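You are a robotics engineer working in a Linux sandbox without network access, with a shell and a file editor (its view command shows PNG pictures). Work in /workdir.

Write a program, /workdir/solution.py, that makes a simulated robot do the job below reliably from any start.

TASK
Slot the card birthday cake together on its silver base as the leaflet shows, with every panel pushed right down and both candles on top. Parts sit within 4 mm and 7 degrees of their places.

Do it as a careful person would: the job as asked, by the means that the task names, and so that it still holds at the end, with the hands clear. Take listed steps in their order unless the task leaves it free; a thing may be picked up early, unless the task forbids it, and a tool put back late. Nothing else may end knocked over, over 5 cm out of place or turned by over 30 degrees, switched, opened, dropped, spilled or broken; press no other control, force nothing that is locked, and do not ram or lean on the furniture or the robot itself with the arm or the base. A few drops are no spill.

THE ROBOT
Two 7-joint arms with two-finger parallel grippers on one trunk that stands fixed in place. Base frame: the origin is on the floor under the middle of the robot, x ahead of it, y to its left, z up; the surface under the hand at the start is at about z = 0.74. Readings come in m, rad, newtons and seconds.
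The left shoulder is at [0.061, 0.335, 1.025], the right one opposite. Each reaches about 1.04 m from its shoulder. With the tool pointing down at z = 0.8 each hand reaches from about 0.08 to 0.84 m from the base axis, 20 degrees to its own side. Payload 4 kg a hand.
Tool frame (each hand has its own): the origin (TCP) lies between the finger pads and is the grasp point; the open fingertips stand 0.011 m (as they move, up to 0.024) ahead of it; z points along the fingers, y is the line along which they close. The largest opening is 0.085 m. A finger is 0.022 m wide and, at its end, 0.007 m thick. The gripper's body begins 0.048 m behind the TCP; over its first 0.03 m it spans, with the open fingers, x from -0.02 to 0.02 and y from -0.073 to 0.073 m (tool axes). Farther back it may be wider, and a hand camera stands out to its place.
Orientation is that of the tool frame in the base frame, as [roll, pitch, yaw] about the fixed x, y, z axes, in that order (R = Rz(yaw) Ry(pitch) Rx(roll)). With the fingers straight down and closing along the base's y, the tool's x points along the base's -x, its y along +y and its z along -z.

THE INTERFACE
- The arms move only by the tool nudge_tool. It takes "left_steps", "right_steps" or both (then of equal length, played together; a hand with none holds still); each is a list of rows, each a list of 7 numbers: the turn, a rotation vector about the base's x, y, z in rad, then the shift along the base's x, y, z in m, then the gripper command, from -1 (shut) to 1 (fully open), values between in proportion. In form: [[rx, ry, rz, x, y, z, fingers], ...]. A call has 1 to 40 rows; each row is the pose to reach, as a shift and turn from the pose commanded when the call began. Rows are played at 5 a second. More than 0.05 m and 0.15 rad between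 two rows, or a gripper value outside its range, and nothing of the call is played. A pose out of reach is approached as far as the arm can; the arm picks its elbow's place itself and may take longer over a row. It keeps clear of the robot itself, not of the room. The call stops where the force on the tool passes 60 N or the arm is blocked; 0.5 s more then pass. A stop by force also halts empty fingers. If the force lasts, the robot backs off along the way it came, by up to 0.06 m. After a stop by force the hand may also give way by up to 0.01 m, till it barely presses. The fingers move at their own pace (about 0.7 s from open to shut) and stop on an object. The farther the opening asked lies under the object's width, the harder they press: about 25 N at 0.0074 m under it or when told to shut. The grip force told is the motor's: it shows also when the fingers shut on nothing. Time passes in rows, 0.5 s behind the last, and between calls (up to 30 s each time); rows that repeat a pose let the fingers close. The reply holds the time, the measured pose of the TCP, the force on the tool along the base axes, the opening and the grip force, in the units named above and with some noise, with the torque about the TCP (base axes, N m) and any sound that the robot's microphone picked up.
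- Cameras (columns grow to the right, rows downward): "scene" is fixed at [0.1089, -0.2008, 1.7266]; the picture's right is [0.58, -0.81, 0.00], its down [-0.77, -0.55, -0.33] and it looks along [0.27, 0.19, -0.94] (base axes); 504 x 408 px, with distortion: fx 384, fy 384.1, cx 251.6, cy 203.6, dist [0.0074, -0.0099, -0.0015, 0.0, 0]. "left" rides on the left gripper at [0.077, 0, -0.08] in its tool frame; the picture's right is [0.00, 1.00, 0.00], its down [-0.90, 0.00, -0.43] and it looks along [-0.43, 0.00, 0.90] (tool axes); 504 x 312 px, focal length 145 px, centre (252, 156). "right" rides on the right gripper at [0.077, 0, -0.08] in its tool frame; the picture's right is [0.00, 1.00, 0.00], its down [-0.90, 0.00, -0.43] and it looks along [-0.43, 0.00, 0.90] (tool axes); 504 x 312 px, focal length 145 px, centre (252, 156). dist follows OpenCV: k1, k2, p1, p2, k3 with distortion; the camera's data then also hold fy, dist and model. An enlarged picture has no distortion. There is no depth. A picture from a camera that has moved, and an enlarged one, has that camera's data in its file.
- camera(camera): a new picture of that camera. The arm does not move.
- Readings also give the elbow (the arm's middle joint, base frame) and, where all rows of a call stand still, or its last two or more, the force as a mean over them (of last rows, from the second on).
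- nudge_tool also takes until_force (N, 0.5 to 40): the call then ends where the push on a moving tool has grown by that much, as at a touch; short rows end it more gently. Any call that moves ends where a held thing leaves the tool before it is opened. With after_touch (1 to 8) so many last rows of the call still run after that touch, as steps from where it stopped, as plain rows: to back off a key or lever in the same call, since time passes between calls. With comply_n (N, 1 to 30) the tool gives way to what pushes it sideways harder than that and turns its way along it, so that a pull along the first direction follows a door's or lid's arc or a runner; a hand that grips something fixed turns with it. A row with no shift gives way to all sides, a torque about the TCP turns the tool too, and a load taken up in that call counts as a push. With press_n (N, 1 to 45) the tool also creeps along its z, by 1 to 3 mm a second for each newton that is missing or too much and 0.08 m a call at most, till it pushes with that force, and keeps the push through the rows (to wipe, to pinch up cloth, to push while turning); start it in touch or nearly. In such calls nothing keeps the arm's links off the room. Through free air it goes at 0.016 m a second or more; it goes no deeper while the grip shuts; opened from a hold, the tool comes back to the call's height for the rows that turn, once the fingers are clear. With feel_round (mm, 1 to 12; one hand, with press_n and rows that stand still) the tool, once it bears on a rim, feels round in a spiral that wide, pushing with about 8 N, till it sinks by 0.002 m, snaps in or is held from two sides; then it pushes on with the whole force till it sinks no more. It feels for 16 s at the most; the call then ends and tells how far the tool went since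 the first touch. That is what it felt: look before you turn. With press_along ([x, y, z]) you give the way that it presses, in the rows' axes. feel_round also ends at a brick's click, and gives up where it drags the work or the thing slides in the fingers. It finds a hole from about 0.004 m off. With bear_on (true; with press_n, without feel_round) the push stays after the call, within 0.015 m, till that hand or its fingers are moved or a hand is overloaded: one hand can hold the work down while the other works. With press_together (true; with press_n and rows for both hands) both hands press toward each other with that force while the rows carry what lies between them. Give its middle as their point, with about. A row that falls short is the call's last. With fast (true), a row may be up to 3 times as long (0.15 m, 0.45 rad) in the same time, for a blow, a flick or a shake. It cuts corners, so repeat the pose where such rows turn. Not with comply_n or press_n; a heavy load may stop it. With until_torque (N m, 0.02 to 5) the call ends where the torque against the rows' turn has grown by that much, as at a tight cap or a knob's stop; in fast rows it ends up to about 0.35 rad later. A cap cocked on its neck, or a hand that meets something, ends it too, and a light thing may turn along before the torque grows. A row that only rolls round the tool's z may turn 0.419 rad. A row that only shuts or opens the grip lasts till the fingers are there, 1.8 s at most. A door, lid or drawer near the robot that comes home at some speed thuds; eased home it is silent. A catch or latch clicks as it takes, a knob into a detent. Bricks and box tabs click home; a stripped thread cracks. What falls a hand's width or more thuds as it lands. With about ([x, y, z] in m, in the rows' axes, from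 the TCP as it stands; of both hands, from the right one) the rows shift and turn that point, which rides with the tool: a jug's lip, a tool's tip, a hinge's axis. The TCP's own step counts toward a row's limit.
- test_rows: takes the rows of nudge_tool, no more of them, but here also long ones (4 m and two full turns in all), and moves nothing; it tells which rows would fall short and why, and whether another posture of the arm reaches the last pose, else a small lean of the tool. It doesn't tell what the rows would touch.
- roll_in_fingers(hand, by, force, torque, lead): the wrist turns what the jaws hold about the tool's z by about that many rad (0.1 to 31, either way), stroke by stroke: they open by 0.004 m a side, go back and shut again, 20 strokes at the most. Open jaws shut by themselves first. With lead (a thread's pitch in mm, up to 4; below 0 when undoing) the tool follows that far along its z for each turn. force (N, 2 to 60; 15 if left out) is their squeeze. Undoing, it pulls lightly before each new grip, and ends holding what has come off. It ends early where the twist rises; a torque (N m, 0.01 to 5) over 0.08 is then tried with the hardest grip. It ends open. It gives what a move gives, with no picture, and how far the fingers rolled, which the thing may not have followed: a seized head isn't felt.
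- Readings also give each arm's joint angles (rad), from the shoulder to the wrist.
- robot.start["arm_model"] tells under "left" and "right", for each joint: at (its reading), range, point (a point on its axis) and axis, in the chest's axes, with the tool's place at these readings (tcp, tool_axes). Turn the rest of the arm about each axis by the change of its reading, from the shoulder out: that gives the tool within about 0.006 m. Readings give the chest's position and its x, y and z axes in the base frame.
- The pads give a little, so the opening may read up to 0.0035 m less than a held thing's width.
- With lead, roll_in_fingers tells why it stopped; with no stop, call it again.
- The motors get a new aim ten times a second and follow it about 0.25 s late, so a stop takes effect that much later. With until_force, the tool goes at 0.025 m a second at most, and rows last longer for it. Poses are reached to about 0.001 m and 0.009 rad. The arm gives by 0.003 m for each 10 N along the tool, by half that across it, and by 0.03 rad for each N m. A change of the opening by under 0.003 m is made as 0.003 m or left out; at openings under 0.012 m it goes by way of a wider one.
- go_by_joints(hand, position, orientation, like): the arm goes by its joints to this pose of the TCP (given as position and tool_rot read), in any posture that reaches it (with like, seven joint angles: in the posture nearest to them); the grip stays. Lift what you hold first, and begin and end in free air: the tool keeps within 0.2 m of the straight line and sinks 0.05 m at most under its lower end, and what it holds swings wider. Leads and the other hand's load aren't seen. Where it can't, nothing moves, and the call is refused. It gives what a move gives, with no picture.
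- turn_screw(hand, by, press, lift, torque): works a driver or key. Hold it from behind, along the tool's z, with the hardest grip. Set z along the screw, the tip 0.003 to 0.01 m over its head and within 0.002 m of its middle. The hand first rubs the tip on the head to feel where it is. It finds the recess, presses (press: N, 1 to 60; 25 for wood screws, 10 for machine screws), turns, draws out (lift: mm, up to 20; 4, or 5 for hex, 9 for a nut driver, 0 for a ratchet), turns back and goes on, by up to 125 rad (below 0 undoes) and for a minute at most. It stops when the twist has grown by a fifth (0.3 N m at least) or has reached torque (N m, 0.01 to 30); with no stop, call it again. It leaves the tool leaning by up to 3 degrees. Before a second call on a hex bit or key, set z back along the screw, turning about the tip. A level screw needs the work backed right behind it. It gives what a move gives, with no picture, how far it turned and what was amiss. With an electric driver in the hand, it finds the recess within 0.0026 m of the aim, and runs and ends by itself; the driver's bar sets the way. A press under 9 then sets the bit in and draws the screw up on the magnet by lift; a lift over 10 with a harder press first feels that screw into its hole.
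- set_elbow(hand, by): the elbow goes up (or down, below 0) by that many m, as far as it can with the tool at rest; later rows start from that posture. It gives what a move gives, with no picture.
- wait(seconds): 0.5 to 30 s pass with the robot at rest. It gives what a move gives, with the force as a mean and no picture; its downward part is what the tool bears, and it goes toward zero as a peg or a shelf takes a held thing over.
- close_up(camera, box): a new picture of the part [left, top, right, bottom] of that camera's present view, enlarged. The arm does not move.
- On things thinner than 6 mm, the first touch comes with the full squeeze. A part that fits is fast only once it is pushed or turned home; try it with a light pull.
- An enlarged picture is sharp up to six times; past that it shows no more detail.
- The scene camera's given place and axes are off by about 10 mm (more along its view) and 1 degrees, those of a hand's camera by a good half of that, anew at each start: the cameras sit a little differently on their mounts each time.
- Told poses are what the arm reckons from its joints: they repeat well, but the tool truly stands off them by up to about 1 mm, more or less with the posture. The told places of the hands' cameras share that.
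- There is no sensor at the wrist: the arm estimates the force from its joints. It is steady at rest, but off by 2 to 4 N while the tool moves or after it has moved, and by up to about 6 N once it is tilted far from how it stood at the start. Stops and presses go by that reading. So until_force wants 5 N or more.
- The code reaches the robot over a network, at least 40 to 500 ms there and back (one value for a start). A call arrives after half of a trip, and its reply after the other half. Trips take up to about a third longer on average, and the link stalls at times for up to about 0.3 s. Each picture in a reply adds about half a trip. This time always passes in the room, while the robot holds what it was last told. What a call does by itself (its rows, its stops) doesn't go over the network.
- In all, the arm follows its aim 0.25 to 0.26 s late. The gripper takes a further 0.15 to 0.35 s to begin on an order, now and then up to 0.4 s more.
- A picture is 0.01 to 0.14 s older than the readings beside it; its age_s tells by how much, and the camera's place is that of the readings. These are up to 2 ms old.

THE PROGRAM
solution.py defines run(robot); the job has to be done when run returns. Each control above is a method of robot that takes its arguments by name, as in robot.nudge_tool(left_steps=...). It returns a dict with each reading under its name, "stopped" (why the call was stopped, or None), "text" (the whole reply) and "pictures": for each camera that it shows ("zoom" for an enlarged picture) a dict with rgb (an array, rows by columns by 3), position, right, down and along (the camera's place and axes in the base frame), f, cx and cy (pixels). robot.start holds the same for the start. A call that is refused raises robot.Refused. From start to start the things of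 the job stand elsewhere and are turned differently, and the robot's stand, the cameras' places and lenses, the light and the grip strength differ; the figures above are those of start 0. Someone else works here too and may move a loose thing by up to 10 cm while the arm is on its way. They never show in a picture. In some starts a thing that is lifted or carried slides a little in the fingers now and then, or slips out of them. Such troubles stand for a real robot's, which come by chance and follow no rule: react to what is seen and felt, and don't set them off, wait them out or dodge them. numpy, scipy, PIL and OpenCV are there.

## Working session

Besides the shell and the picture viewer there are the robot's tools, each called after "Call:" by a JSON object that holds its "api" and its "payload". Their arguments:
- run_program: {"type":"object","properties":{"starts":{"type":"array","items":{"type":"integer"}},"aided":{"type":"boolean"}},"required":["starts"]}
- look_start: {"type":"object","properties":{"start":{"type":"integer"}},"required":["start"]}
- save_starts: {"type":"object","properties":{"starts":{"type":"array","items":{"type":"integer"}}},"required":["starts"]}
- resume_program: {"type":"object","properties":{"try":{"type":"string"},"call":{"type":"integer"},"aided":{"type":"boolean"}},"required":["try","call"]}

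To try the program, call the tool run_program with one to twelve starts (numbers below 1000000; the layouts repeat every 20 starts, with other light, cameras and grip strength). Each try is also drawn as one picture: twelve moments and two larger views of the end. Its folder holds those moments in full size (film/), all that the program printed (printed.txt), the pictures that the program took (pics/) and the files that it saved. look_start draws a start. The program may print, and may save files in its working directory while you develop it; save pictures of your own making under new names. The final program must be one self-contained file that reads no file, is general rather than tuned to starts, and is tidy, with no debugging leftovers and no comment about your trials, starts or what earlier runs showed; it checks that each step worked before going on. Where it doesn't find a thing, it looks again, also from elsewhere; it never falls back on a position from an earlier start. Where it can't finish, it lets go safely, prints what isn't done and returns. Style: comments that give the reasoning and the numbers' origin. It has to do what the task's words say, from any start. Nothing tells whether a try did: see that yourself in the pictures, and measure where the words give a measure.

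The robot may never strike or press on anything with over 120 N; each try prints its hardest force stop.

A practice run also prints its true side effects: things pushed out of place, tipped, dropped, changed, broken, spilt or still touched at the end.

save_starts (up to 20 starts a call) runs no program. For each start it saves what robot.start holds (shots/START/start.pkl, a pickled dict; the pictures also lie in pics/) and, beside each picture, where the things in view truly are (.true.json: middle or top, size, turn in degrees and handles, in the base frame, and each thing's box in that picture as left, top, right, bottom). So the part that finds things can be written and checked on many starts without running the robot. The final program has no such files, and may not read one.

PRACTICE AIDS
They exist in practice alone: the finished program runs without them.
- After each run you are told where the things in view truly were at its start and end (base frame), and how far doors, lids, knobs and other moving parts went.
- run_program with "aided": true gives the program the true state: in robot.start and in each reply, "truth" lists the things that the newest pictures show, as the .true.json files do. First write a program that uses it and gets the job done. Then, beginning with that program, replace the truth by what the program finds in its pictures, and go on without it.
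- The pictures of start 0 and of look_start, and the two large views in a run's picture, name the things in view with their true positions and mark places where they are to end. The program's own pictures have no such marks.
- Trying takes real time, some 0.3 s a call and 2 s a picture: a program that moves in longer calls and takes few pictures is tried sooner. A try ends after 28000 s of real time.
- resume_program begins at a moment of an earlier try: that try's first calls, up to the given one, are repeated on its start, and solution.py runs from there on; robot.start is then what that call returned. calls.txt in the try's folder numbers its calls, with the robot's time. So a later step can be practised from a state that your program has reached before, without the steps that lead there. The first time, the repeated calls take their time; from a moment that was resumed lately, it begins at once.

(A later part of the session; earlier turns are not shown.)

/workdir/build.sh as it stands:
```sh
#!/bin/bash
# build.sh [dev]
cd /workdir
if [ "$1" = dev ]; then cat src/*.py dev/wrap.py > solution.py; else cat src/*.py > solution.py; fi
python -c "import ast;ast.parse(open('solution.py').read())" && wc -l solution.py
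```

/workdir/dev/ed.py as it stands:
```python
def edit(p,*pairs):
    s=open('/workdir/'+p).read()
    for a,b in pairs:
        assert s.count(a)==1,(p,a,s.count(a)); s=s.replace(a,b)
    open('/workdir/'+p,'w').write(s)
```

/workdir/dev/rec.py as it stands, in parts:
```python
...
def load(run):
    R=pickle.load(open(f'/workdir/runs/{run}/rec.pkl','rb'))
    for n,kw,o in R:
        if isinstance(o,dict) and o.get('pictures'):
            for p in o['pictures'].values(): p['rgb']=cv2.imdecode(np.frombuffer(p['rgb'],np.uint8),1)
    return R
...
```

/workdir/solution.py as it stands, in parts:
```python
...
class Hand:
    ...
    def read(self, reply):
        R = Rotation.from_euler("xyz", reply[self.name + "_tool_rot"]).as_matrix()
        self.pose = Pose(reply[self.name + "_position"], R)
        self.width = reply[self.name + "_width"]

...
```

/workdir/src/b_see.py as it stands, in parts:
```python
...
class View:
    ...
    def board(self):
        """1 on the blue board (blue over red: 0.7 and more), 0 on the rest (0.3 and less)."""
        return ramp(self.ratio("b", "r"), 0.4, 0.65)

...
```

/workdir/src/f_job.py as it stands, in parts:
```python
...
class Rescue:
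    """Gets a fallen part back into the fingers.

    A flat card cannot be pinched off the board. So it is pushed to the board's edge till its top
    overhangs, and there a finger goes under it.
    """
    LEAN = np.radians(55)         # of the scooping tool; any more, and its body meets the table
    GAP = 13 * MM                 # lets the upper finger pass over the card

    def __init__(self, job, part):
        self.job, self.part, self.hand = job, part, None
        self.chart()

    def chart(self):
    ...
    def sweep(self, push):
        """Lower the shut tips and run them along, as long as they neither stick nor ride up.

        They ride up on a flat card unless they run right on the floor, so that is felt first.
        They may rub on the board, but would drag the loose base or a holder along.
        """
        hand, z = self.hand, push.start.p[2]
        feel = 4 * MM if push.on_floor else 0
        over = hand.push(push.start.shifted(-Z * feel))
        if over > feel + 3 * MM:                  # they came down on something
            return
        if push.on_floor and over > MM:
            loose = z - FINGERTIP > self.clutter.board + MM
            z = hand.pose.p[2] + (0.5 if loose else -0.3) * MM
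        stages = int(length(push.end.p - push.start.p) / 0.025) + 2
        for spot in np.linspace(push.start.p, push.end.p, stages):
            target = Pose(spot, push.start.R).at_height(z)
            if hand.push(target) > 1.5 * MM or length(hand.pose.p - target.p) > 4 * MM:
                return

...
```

```bash
cd /workdir && dev/rs.sh 071_start408 071_start402 071_start405 071_start407 | cut -c1-260
```

```text
== 071_start408
FORCED DROP #46 [3,0,31]
#51 fallen at [698,-272,753] up 1 tilt 90 e3 ttilt 90
#59 shove right sweep [710,-342,751] -> [709,-300] True goal [696,-239] [-0.3] [0.2] [0] [-0.1] | #61 fallen at [698,-237,753] up 4 tilt 90 e3 ttilt 90
#70 shove right sweep [713,-306,751] -> [709,-249] True goal [691,-188] [0] [-0.1] [0.4] [0.3] [0.3] | #72 fallen at [697,-223,753] up 5 tilt 90 e3 ttilt 90
#81 shove right sweep [696,-317,751] -> [690,-259] True goal [695,-173] [2.8] [0.3] [0.3] [0.4] [0.5] | #83 fallen at [701,-173,753] up -2 tilt 90 e3 ttilt 90
#93 shove right sweep [711,-247,751] -> [694,-166] True goal [687,-103] [-0.1] [0] [0.9] [1.3] [1.3] [1.1] | #95 fallen at [700,-172,754] up -2 tilt 90 e3 ttilt 90
#103 shove right sweep [711,-248,751] -> [693,-166] True goal [683,-103] [0] [-0.3] [1] [1.5] | #105 fallen at [700,-172,754] up -1 tilt 98 e3 ttilt 99
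#113 shove right sweep [711,-246,751] -> [692,-166] True goal [685,-102] [-0.4] [0] [0.8] [1.9] | #115 fallen at [700,-172,754] up -2 tilt 100 e3 ttilt 101
#123 shove right drag [700,-172,754] -> [670,-100] False goal [678,-118] [6.4!] | #125 fallen at [698,-166,753] up 0 tilt 90 e2 ttilt 90
#133 shove right drag [697,-166,753] -> [642,-111] False goal [656,-124] [6.6] | #135 fallen at [696,-163,753] up 2 tilt 90 e3 ttilt 90
#143 shove right drag [695,-163,753] -> [642,-109] False goal [655,-123] [6.8!] | #145 fallen at [694,-159,753] up 3 tilt 90 e3 ttilt 90
#153 shove right drag [693,-159,753] -> [621,-129] False goal [640,-137] [6.3] | #155 fallen at [690,-157,753] up 6 tilt 90 e3 ttilt 90
#163 shove right drag [689,-157,753] -> [617,-127] False goal [636,-134] [6.8!] | #165 fallen at [688,-156,753] up 8 tilt 90 e3 ttilt 90
#173 shove right drag [670,-158,753] -> [600,-129] False goal [635,-135] [6.4] | #175 fallen at [686,-155,753] up 9 tilt 90 e3 ttilt 90
#183 shove right drag [675,-202,754] -> [608,-174] False goal [636,-134] [6.4!] | #185 fallen at [686,-155,753] up 9 tilt 90 e3 ttilt 90
#193 shove right drag [661,-114,753] -> [595,-87] False goal [636,-135] [6.8!] | #195 fallen at [638,-140,753] up 4 tilt 90 e3 ttilt 90
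#205 shove right sweep [650,-66,751] -> [557,-97] True goal [590,-153] [2.7] [0.3] [0.8] [0.9] [0.5] [0.6] | #207 fallen at [597,-154,753] up 43 tilt 90 e3 ttilt 90
#217 shove right sweep [658,-157,751] -> [606,-102] True goal [545,-121] [3] [0.3] [0.7] [0.8] [0.5] [0.5] | #219 fallen at [556,-126,753] up 71 tilt 90 e2 ttilt 90
#227 shove right sweep [631,-125,751] -> [493,-114] True goal [431,-134] [2.9] [0.3] [0.5] [2.7] | (2 none) #233 fallen at [524,-125,753] up 78 tilt 90 e3 ttilt 90
#245 shove right sweep [598,-115,751] -> [466,-121] True goal [406,-147] [3] [0.3] [0.4] [0.5] [0.4] [0.5] [0.5] [2.7!] | #247 fallen at [413,-138,753] up 99 tilt 90 e3 ttilt 90
#255 shove right sweep [479,-109,751] -> [451,-113] True goal [394,-143] [2.8] [0.4] [0.4] [0.8] | #257 fallen at [395,-143,753] up 104 tilt 90 e3 ttilt 90
#264 scoop True right width 2.4 [0.2]
#267 held from guess [0,2.1,-1.3] tilt -1.1 e1 ttilt 3
#271 set_down q [0.583,0.672,0.304,1.578,-0.223,0.878,-0.208] elbow [0.283,-0.19,1.3529] [4.4]
#273 grip q [0.593,0.651,0.29,1.651,-0.227,0.871,-0.215] elbow [0.2749,-0.191,1.3587] [0.6]
#275 retrieve tall cream True
#275 RESCUED
#279 set_down q [0.599,0.658,0.297,1.651,-0.237,0.867,-0.206] elbow [0.2771,-0.1891,1.3569] [3.9]
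== 071_start402
FORCED DROP #44 [6,0,27]
#49 fallen at [612,305,752] up -1 tilt 98 e2 ttilt 99
#57 shove left drag [613,305,751] -> [602,279] False goal [604,286] [8.6!] | #59 fallen at [611,305,751] up -1 tilt 98 e2 ttilt 99
#67 shove left drag [595,305,754] -> [585,281] False goal [604,287] [7.8!] | #69 fallen at [606,288,752] up -0 tilt 100 e2 ttilt 100
#76 shove left sweep [605,381,750] -> [593,335] True goal [603,250] [4.5!] [0.3] [2.5] | #78 fallen at [606,276,752] up 2 tilt 100 e2 ttilt 100
#85 shove left sweep [601,370,750] -> [591,325] True goal [604,240] [4.5] [0.3] [2.5] | #87 fallen at [609,265,752] up 5 tilt 98 e2 ttilt 99
#95 shove left drag [611,265,752] -> [611,215] False goal [609,228] [8.7!] | #97 fallen at [610,265,752] up 5 tilt 98 e2 ttilt 99
#105 shove left drag [594,263,754] -> [594,213] False goal [610,227] [7!] | #107 fallen at [610,229,752] up 5 tilt 98 e2 ttilt 99
#115 shove left drag [611,230,752] -> [599,200] False goal [601,207] [8.8!] | #117 fallen at [608,225,752] up 5 tilt 98 e3 ttilt 99
#125 shove left drag [610,226,752] -> [599,200] False goal [600,206] [8.4!] | #127 fallen at [606,221,752] up 5 tilt 98 e3 ttilt 99
#135 shove left drag [607,221,752] -> [600,203] False goal [600,207] [8.8!] | #137 fallen at [604,218,752] up 5 tilt 100 e1 ttilt 100
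#145 shove left sweep [610,288,750] -> [613,249] True goal [604,186] [0.1] [0.3] [-0.1] [-0.1] | #147 fallen at [605,186,752] up 5 tilt 100 e1 ttilt 100
#155 shove left drag [606,186,752] -> [534,156] False goal [551,164] [8.9!] | #157 fallen at [563,167,753] up 3 tilt 90 e2 ttilt 90
#165 shove left sweep [585,104,750] -> [535,101] True goal [534,166] [4.5] [0.4] [0.6] [0.3] | #167 fallen at [543,165,753] up -19 tilt 90 e2 ttilt 90
#178 shove left sweep [538,89,750] -> [447,148] True goal [502,190] [4.4] [0.3] [0.2] [0.3] [0.4] [0.5] [2] | #180 fallen at [499,192,753] up -59 tilt 90 e2 ttilt 90
#192 shove left sweep [573,206,750] -> [441,167] True goal [376,175] [4.7!] [0.3] [-0.1] [0.3] [-0.3] [0] [0.1] [-0.1] | #194 fallen at [377,162,752] up -79 tilt 90 e2 ttilt 90
#204 shove left sweep [452,150,750] -> [362,156] True goal [300,179] [4.4!] [0.3] [-0] [0.6] [-0] [0.2] | #206 fallen at [301,170,752] up -95 tilt 90 e2 ttilt 90
#213 shove left sweep [343,125,750] -> [319,121] True goal [292,170] [4.1!] [0.3] [0.4] | #215 fallen at [292,170,753] up -104 tilt 90 e2 ttilt 90
#222 scoop True left width 2.4 [-0.1]
#225 held from guess [1.7,-1.3,-2.1] tilt -1.1 e1 ttilt 2
#229 set_down q [0.4,0.464,-0.019,1.925,0.031,0.719,-0.44] elbow [0.2349,0.2621,1.4008] [3.5]
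#231 grip q [0.396,0.469,-0.03,1.941,0.019,0.731,-0.435] elbow [0.238,0.2621,1.4001] [-0.4]
#233 retrieve tall pink True
#233 RESCUED
#237 set_down q [0.407,0.478,-0.019,1.941,0.016,0.728,-0.436] elbow [0.24,0.2579,1.3981] [3.7!]
== 071_start405
FORCED DROP #44 [6,0,31]
#49 fallen at [555,255,757] up -3 tilt 84 e3 ttilt 85
#57 shove left sweep [551,348,751] -> [549,302] True goal [554,217] [3] [0.4] [0.6] [0.6] | #59 fallen at [554,215,756] up -4 tilt 86 e2 ttilt 86
#67 shove left sweep [553,308,751] -> [549,263] True goal [553,177] [3.2] [0.4] [0.4] [0.4] | #69 fallen at [548,177,754] up -5 tilt 88 e3 ttilt 90
#78 shove left sweep [547,270,751] -> [543,213] True goal [547,127] [3.4] [0.3] [0.3] [0.1] [0.1] | #80 fallen at [544,127,753] up -4 tilt 90 e2 ttilt 90
#88 shove left drag [546,127,753] -> [468,127] False goal [486,127] [7.2!] | #90 fallen at [496,125,753] up -5 tilt 90 e2 ttilt 90
#100 shove left sweep [510,60,751] -> [424,68] True goal [453,128] [3.2] [0.3] [0.4] [0.3] [0.4] [0.6] | #102 fallen at [458,128,753] up -40 tilt 90 e2 ttilt 90
#113 shove left sweep [526,129,751] -> [444,69] True goal [399,104] [3.4] [0.3] [0.4] [0] [0.3] [1.5] [2.5] | #115 fallen at [406,103,754] up -78 tilt 88 e3 ttilt 90
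#127 shove left sweep [480,93,751] -> [342,98] True goal [283,127] [3.2] [0.3] [0.4] [1] [0.3] [0.6] [0.3] [0.5!] | #129 fallen at [283,115,753] up -98 tilt 90 e2 ttilt 90
#138 shove left sweep [350,90,751] -> [298,97] True goal [241,126] [3.2] [0.2] [0.3] [0.5] [0.3] | #140 fallen at [242,127,753] up -106 tilt 90 e2 ttilt 90
#147 scoop True left width 2.3 [-0.8]
#150 held from guess [-1.6,-2.9,-1.5] tilt -1.5 e3 ttilt 6
#154 set_down q [0.665,0.41,0.056,2.026,0.056,0.634,-0.663] elbow [0.1949,0.2309,1.4112] [4.2!]
#156 grip q [0.607,0.436,0.009,2.004,-0.009,0.7,-0.592] elbow [0.2089,0.233,1.4061] [-0.3]
#158 retrieve tall pink True
#158 RESCUED
#162 set_down q [0.604,0.445,0.003,2.002,-0.009,0.693,-0.595] elbow [0.2121,0.232,1.405] [4]
== 071_start407
FORCED DROP #44 [12,0,14]
#49 fallen at [713,305,751] up -0 tilt 98 e2 ttilt 99
#57 shove left drag [697,305,753] -> [686,277] False goal [705,284] [6.9!] | #59 fallen at [706,287,752] up 0 tilt 100 e2 ttilt 100
#66 shove left sweep [706,380,750] -> [694,336] True goal [704,250] [3.6] [0.3] [2.3] | #68 fallen at [705,276,752] up 1 tilt 100 e2 ttilt 100
#76 shove left sweep [696,369,750] -> [696,323] True goal [706,238] [3.5] [0.3] [0.4] [0.4] | #78 fallen at [714,239,751] up 5 tilt 98 e2 ttilt 98
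#86 shove left drag [698,238,753] -> [682,199] False goal [702,210] [7!] | #88 fallen at [704,209,752] up 6 tilt 100 e1 ttilt 99
#96 shove left sweep [709,280,750] -> [712,250] True goal [704,187] [-0.4] [0.3] [0.8] [0.2] | #98 fallen at [704,208,752] up 5 tilt 100 e1 ttilt 99
#106 shove left drag [706,208,752] -> [701,195] False goal [700,198] [7.7!] | #108 fallen at [703,206,752] up 5 tilt 100 e1 ttilt 100
#116 shove left sweep [693,299,750] -> [689,273] True goal [703,189] [3.4] [0.3] [0.2] [0.4] | #118 fallen at [709,190,751] up 10 tilt 98 e2 ttilt 98
#126 shove left drag [711,191,751] -> [639,161] False goal [655,168] [7.6!] | #128 fallen at [657,168,753] up 8 tilt 90 e2 ttilt 90
#136 shove left sweep [709,127,750] -> [616,113] True goal [583,177] [0.2] [-0.3] [1.5] [1.6] | #138 fallen at [634,165,753] up 5 tilt 90 e2 ttilt 90
#149 shove left sweep [662,101,750] -> [551,119] True goal [582,178] [3.5] [0.4] [0.3] [0.6] [0.5] [0.3] [1.5] | #151 fallen at [585,175,753] up -42 tilt 90 e2 ttilt 90
#161 shove left sweep [648,180,750] -> [556,117] True goal [494,145] [3.2] [0.3] [0.6] [0.7] [0.7] [1.1!] | #163 fallen at [535,155,753] up -65 tilt 90 e2 ttilt 90
#170 shove left sweep [595,134,750] -> [499,116] True goal [453,161] [3.4] [0.4] [2.1!] | (2 none) #176 fallen at [527,153,753] up -67 tilt 90 e2 ttilt 90
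#184 shove left sweep [586,129,750] -> [485,115] True goal [440,164] [3.4] [0.3] [1.3] [2.9!] | (1 none) #188 fallen at [505,149,753] up -75 tilt 90 e2 ttilt 90
#199 shove left sweep [580,142,750] -> [464,140] True goal [402,163] [3.5] [0.3] [0.6] [0.8] [0.3] [0.5] [0.5] | #201 fallen at [402,152,753] up -94 tilt 90 e2 ttilt 90
#209 shove left sweep [359,108,743] -> [361,138] False goal [407,168] [-0.5] [-0.1] [0.4] [0.1] | #211 fallen at [407,167,753] up -105 tilt 90 e2 ttilt 90
#218 shove left sweep [501,151,750] -> [480,163] True goal [394,171] [3.6] [0.4] [0.2] | #220 fallen at [393,170,753] up -102 tilt 90 e2 ttilt 90
#227 scoop True left width 2.4 [-0.1]
#230 held from guess [-0.1,1.3,-0.1] tilt -1.5 e1 ttilt 1
#234 set_down q [0.511,0.654,0.286,1.58,-0.213,0.92,-0.157] elbow [0.2871,0.209,1.358] [4.6]
#236 grip q [0.52,0.639,0.281,1.632,-0.215,0.899,-0.159] elbow [0.282,0.2101,1.362] [-0]
#238 retrieve tall pink True
#238 RESCUED
#242 set_down q [0.531,0.646,0.304,1.632,-0.232,0.897,-0.143] elbow [0.2829,0.2061,1.36] [4]
```

```bash
cd /workdir && python - <<'E'
import pickle,numpy as np
R=pickle.load(open('runs/071_start408/rec.pkl','rb'))
last=None
for i,(n,kw,o) in enumerate(R):
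    if isinstance(o,dict) and 'truth' in o:
        for t in o['truth']:
            if 'leaflet' in t['name']:
                c=np.round(np.array(t['centre'])*1e3)
                if last is None or np.abs(c-last).max()>1:
                    print(i,n,c,t['yaw'],t.get('size')); last=c
E
```

```text
0 start [817.  12. 873.] -90.0 [0.42, 0.193, 0.265]
77 nudge_tool [820.  23. 873.] -91.0 [0.42, 0.193, 0.265]
78 nudge_tool [826.  38. 873.] -91.0 [0.42, 0.193, 0.265]
79 nudge_tool [830.  55. 873.] -92.0 [0.42, 0.193, 0.265]
118 nudge_tool [831.  57. 873.] -92.0 [0.42, 0.193, 0.265]
120 nudge_tool [831.  63. 873.] -93.0 [0.42, 0.193, 0.265]
130 nudge_tool [831.  66. 873.] -93.0 [0.42, 0.193, 0.265]
140 nudge_tool [831.  69. 873.] -94.0 [0.42, 0.193, 0.265]
150 nudge_tool [830.  72. 873.] -95.0 [0.42, 0.193, 0.265]
160 nudge_tool [830.  74. 873.] -95.0 [0.42, 0.193, 0.265]
```

View /workdir/runs/071_start408/film.png

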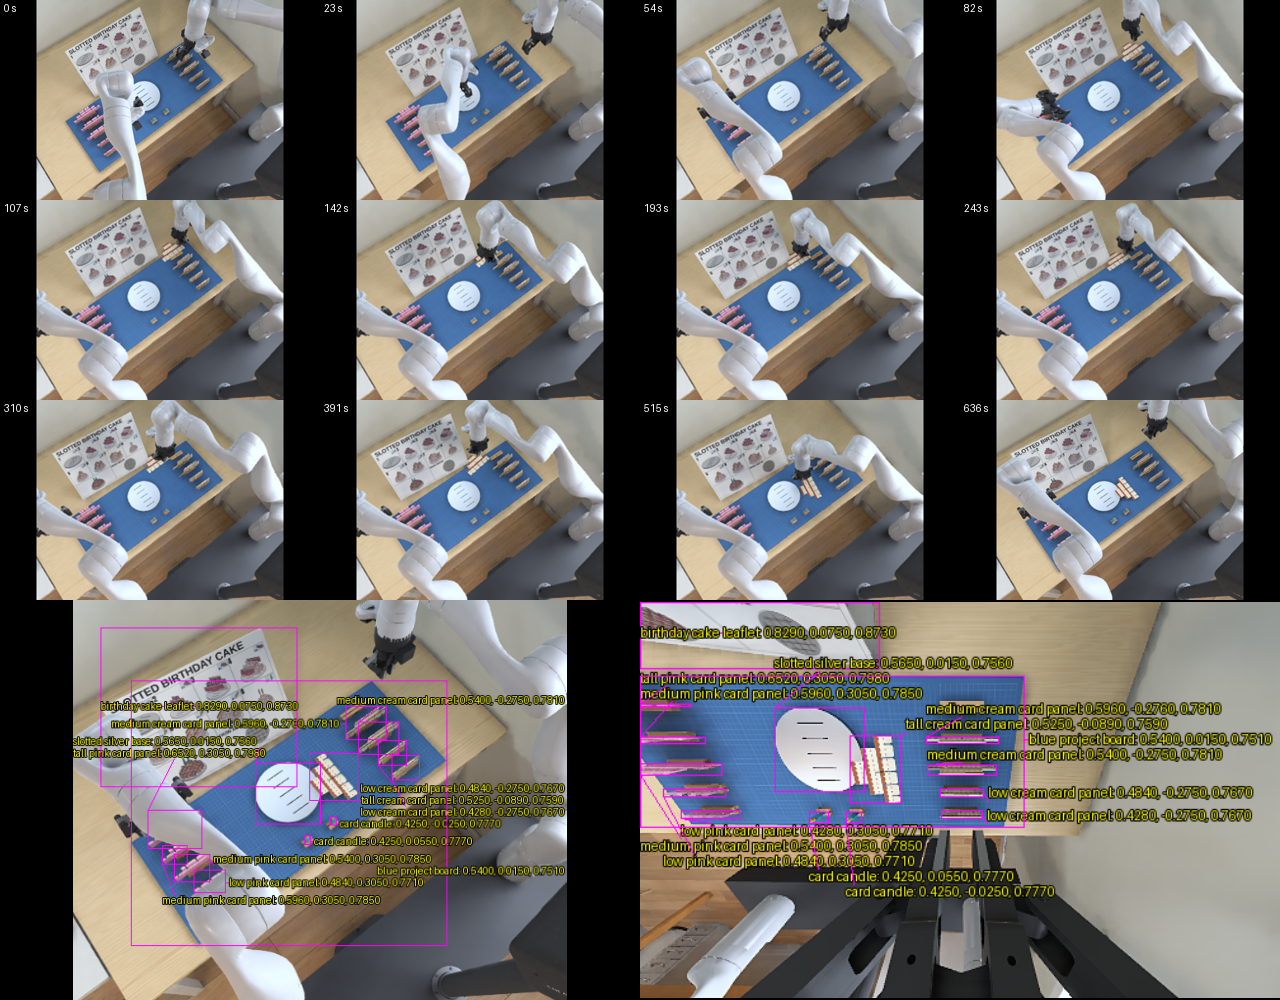

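```bash
cd /workdir && cp -r src old/src_v13 && PYTHONPATH=dev python - <<'E'
from ed import edit
edit('src/f_job.py',
("""    A flat card cannot be pinched off the board. So it is pushed to the board's edge till its top
    overhangs, and there a finger goes under it.
""","""    A flat card cannot be pinched off the board. So it is pushed or dragged to the board's near
    edge till its top overhangs, and there a finger goes under it.
"""),
("""        They may rub on the board, but would drag the loose base or a holder along.
""","""        They may rub on the board, but stay just off the base and the holders, which would go along.
"""),
)
E
./build.sh; awk 'length>100{print FILENAME": "FNR": "length}' solution.py; python -m pyflakes solution.py 2>/dev/null || python - <<'E'
import ast,re,collections
s=open('/workdir/solution.py').read(); t=ast.parse(s)
names=[n.name for n in ast.walk(t) if isinstance(n,(ast.FunctionDef,ast.ClassDef))]
for n in t.body:
    if isinstance(n,ast.Assign):
        names+= [x.id for tg in n.targets for x in ast.walk(tg) if isinstance(x,ast.Name)]
    if isinstance(n,(ast.Import,ast.ImportFrom)): names+=[a.asname or a.name for a in n.names]
for n in set(names):
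    if len(re.findall(r'\b'+n+r'\b',s))<2 and not n.startswith('__'): print('unused',n)
E
grep -n -i -E 'trial|start [0-9]|debug|earlier run|open\(|truth' solution.py; cat src/b_see.py
```

```text
1982 solution.py
559:    trials = []
568:            trials += [Pose((seen[i] + seen[j]) / 2 - R @ middle, R) * guess for middle in middles]
569:    trials = list(filter(plausible, trials))
570:    if not trials:
579:    doubts = nearest(np.array([pose(model) for pose in trials]))[0].clip(max=2.5).sum(axis=1)
581:    for pose in (trials[k] for k in np.argsort(doubts)[:6]):
637:    trials = [guess.varied(change) for change in itertools.product(*ticks)]
639:    inside, outside = view.sample(teal, np.array([pose(flanks) for pose in trials]), 0).sum(2).T
640:    pose = trials[(inside - outside).argmax()]
649:                          lambda trial: length(trial.p - guess.p) < 0.04)
665:                          lambda trial: length(trial.p - guess.p) < 0.04
666:                          and length(turn_between(guess.R, trial.R)) < 0.4)
# ---------------------------------------------------------------------------------- pictures

class View:
    """A picture and the camera that took it; mount is the camera's error on its hand."""

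    def __init__(self, picture, mount=Pose()):
        axes = np.array([picture[k] for k in ("right", "down", "along")], float).T
        self.told = Pose(picture["position"], Rotation.from_matrix(axes).as_matrix())
        self.camera = self.told * mount
        self.f = picture["f"]
        self.centre = np.array([picture["cx"], picture["cy"]]) - 0.5    # in pixel indices
        self.rgb = np.asarray(picture["rgb"], np.float32)
        self.size = np.array(self.rgb.shape[1::-1])

    def project(self, points, camera=None):
        local = (camera or self.camera).inverse()(points)
        return self.centre + self.f * local[..., :2] / np.maximum(local[..., 2:], 1e-6)

    def rays(self, pixels):
        return np.insert((pixels - self.centre) / self.f, 2, 1, axis=-1)

    def onto_plane(self, pixels, point, normal):
        rays = self.rays(pixels) @ self.camera.R.T
        reach = ((point - self.camera.p) @ normal) / (rays @ normal)
        return self.camera.p + rays * reach[..., None]

    def sample(self, channel, points, outside=np.nan):
        """The channel's values where these points show."""
        u, v = np.moveaxis(self.project(points), -1, 0)
        return ndimage.map_coordinates(channel, [v, u], order=1, cval=outside)

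    def ratio(self, a, b):
        """Log ratio of two colours, the same in light and shade; the 8 calms dark pixels."""
        a, b = (self.rgb[..., "rgb".index(name)] + 8 for name in (a, b))
        return np.log(a / b)

    def brightness(self):
        """Red light without the gamma, so that a blurred edge lies at half height."""
        return (self.rgb[..., 0] / 255) ** 2.2

    def board(self):
        """1 on the blue board (blue over red: 0.7 and more), 0 on the rest (0.3 and less)."""
        return ramp(self.ratio("b", "r"), 0.4, 0.65)

    def pink(self):
        """Only the pink card has less green than both red and blue."""
        return ramp(np.minimum(self.ratio("r", "g"), self.ratio("b", "g")), 0.03, 0.13)

    def brown(self):
        """Red over green is 0.5 on the brown icing and about 0 on the cream card."""
        return ramp(self.ratio("r", "g"), 0.15, 0.3) * (1 - self.pink())

    def teal(self):
        """Green over the other two is 0.32 on a candle and 0.03 on the board; flames are red."""
        green = (self.ratio("g", "r") + self.ratio("g", "b")) / 2
        return ramp(green, 0.08, 0.28) * ramp(self.ratio("g", "r"), 0, 0.3)

    def flame(self):
        """Green over blue is about 1 on a candle's flame, and 0.3 on wood and cream card."""
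        return ramp(self.ratio("g", "b"), 0.45, 0.75)


def ramp(value, low, high):
    return np.clip((value - low) / (high - low), 0, 1)


def fit_pose(pose, misfit, freedom, noise=0.2):
    """Robust fit of misfits in mm; freedom is how far each of the six changes may go (0: not)."""
    free = np.flatnonzero(freedom)
    scale = np.asarray(freedom, float)[free]

    def varied(x):
        change = np.zeros(6)
        change[free] = x * scale
        return pose.varied(change)

    fit = least_squares(lambda x: np.r_[misfit(varied(x)), noise * x], np.zeros(len(free)),
                        loss="soft_l1", f_scale=noise)
    return varied(fit.x)


@dataclass
class Edges:
    """Edge points of a flat thing (in its own frame) and the pixels where they were seen."""
    view: View
    points: np.ndarray
    normals: np.ndarray
    face: np.ndarray
    pixels: np.ndarray

    def misfit(self, pose, camera=None):
        """How far each edge lies from where the pose puts it, in mm."""
        camera = pose.inverse() * (camera or self.view.camera)
        rays = self.view.rays(self.pixels) @ camera.R.T
        reach = ((self.points - camera.p) @ self.face) / (rays @ self.face)
        seen = camera.p + rays * reach[:, None]
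        return ((seen - self.points) * self.normals).sum(axis=1) / MM

    def agreeing(self, pose, within=0.5):
        return (abs(self.misfit(pose)) < within).sum()


def find_edges(view, channel, least, pose, outline, reach):
    """Look along each normal of the outline for the steepest fall, of at least that height."""
    points, normals, face = outline
    steps, step = np.linspace(-reach, reach, 41, retstep=True)
    profiles = view.sample(channel, pose(points[:, None] + normals[:, None] * steps[:, None]))
    blur = max(1.5, 0.4 * MM / step)              # about a pixel
    fall = ndimage.gaussian_filter1d(profiles, blur, axis=1, order=1, mode="nearest")
    fall *= -blur * np.sqrt(2 * np.pi)            # a sharp step now reads as its height
    seen = np.isfinite(fall).all(axis=1)
    fall = np.nan_to_num(fall)
    best = fall.argmax(axis=1)
    seen &= (best > 0) & (best < len(steps) - 1) & (fall.max(axis=1) > least)
    before, peak, after = (fall[seen, best[seen] + k] for k in (-1, 0, 1))
    offset = steps[best[seen]] + step / 2 * (before - after) / (before - 2 * peak + after - 1e-9)
    pixels = view.project(pose(points[seen] + normals[seen] * offset[:, None]))
    return Edges(view, points[seen], normals[seen], face, pixels)


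def fit_outline(view, channel, least, pose, outline, freedom, reaches):
    """Draw the pose onto the outline's edges, searching less widely each time."""
    for reach in reaches:
        edges = find_edges(view, channel, least, pose, outline, reach)
        if len(edges.points) >= 8:
            pose = fit_pose(pose, edges.misfit, freedom)
    return pose, edges


# -------------------------------------------------------------------------- seeing the base

BASE_BOX = corners([-0.1, -0.1, 0], [0.1, 0.1, 0])
BASE_CONTRAST = 0.04      # the shaded silver is still this much brighter than board and slots
DISC_SCORE = 0.35         # an empty base scores about 0.9, one with panels on it 0.5


def base_outline(slots=()):
    """The rim (120 points) and these slots; normals point from the bright top into the dark."""
    angles = np.linspace(0, 2 * np.pi, 120, endpoint=False)
    normals = list(np.c_[np.cos(angles), np.sin(angles), 0 * angles])
    points = [normal * BASE_RADIUS for normal in normals]
    for x, side in itertools.product(slots, (-1, 1)):
        for y in np.linspace(-0.42, 0.42, 8) * SLOT_LENGTH:
            points.append([x + side * SLOT_WIDTH / 2, y, 0])
            normals.append(-side * X)
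        points.append([x, side * SLOT_LENGTH / 2, 0])
        normals.append(-side * Y)
    return np.array(points), np.array(normals), Z


def spot_base(view, near, radius):
    """Middle of the best disc of the base's size with blue board all round it, and its score."""
    step, ring = 2 * MM, 16 * MM
    places = grid(near, radius + BASE_RADIUS + ring, step)
    board = view.sample(view.board(), places, outside=0.5)
    beyond = length(grid([0, 0, 0], BASE_RADIUS + ring, step)) - BASE_RADIUS
    outer, inner = (beyond > step) & (beyond < ring), (beyond < -step) & (beyond > -ring)
    kernel = outer / outer.sum() - inner / inner.sum()
    score = cv2.filter2D(board, -1, kernel.astype(np.float32))
    best = np.unravel_index(score.argmax(), score.shape)
    return places[best], score[best]


def slot_yaw(view, base, slots):
    """The turn of the base, from where it is thought to be, at which its slots look darkest."""
    along = np.linspace(-0.4, 0.4, 9) * SLOT_LENGTH
    lines = (slots[:, None, None] * X + along[:, None] * Y).reshape(-1, 3)
    widened = ndimage.minimum_filter(view.brightness(), 5)
    yaws = np.radians(np.arange(-90, 90))
    light = [view.sample(widened, base(lines @ turn(Z * yaw).T), outside=1).mean() for yaw in yaws]
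    return yaws[np.argmin(ndimage.gaussian_filter1d(light, 1.5, mode="wrap"))]


def empty_base_edges(view, near):
    """Rim and slots of the empty base in a picture from a camera that is not yet calibrated.

    Such a camera may be 0.02 m and 0.03 rad off, so all six changes are left free.
    """
    light = view.brightness()
    base = upright(spot_base(view, near.p, 0.03)[0], near.yaw)
    base, _ = fit_outline(view, light, BASE_CONTRAST, base, base_outline(),
                          [0.02, 0.02, 0.02, 0.01, 0.01, 0], [20 * MM, 8 * MM, 4 * MM, 2 * MM])
    base = base.yawed(slot_yaw(view, base, SLOTS))
    base, edges = fit_outline(view, light, BASE_CONTRAST, base, base_outline(SLOTS),
                              [0.02, 0.02, 0.02, 0.03, 0.03, 0.03], [2.8 * MM, 1.4 * MM, 1.4 * MM])
    return upright(base.p, base.yaw), edges


def fit_mount(sightings, base):
    """The camera's mount and the level base that explain all the sightings, and the misfits."""
    def poses(x):
        return Pose().varied(x[:6]), base.varied([*x[6:9], 0, 0, x[9]])

    def misfit(x):
        mount, place = poses(x)
        return np.concatenate([edges.misfit(place, edges.view.told * mount) for edges in sightings])

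    spread = np.repeat([0.01, 0.02], 3)           # how far mounts are said to be off
    fit = least_squares(lambda x: np.r_[misfit(x), 0.2 * x[:6] / spread], np.zeros(10),
                        loss="soft_l1", f_scale=0.2, x_scale=MM)
    return *poses(fit.x), misfit(fit.x)


def track_base(view, base, slots):
    """The base near its last place, by its rim and its empty slots; None if it isn't there.

    With all panels in, half of the rim's 120 points still show.
    """
    light = view.brightness()
    base, rim = fit_outline(view, light, BASE_CONTRAST, base, base_outline(),
                            [5 * MM, 5 * MM, 0, 0, 0, 0], [5 * MM, 2 * MM])
    if rim.agreeing(base) < 35:
        return None
    if not len(slots):
        return base
    for turned in (0, slot_yaw(view, base, slots)):
        fitted, edges = fit_outline(view, light, BASE_CONTRAST, base.yawed(turned),
                                    base_outline(slots), [2 * MM, 2 * MM, 0, 0, 0, 0.02],
                                    [2 * MM, 1.4 * MM])
        on_slots = length(edges.points) < BASE_RADIUS - MM
        if (abs(edges.misfit(fitted)[on_slots]) < 0.5).sum() > 12 * len(slots):     # of 18 each
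            return fitted
    return None


def align_base(view, base):
    """The base, turned to suit the pink panels if they are off by more than their slots allow.

    Projected onto one level, their level edges keep their direction, and make the sharpest
    stripes when summed along it.
    """
    places, pink = grid(Z * TIER_TOPS[0], 0.065, MM), view.pink()

    def sharpness(yaw):
        stripes = view.sample(pink, base(places @ turn(Z * yaw).T), outside=0).mean(axis=1)
        return np.sum(np.diff(stripes) ** 2)

    yaw = 0
    for degrees in (np.arange(-90, 90), np.arange(-1, 1, 0.1)):
        yaw = max(yaw + np.radians(degrees), key=sharpness)
    return base.yawed(yaw) if abs(yaw) > (SLOT_WIDTH - CARD) / TAB_WIDTH else base
```

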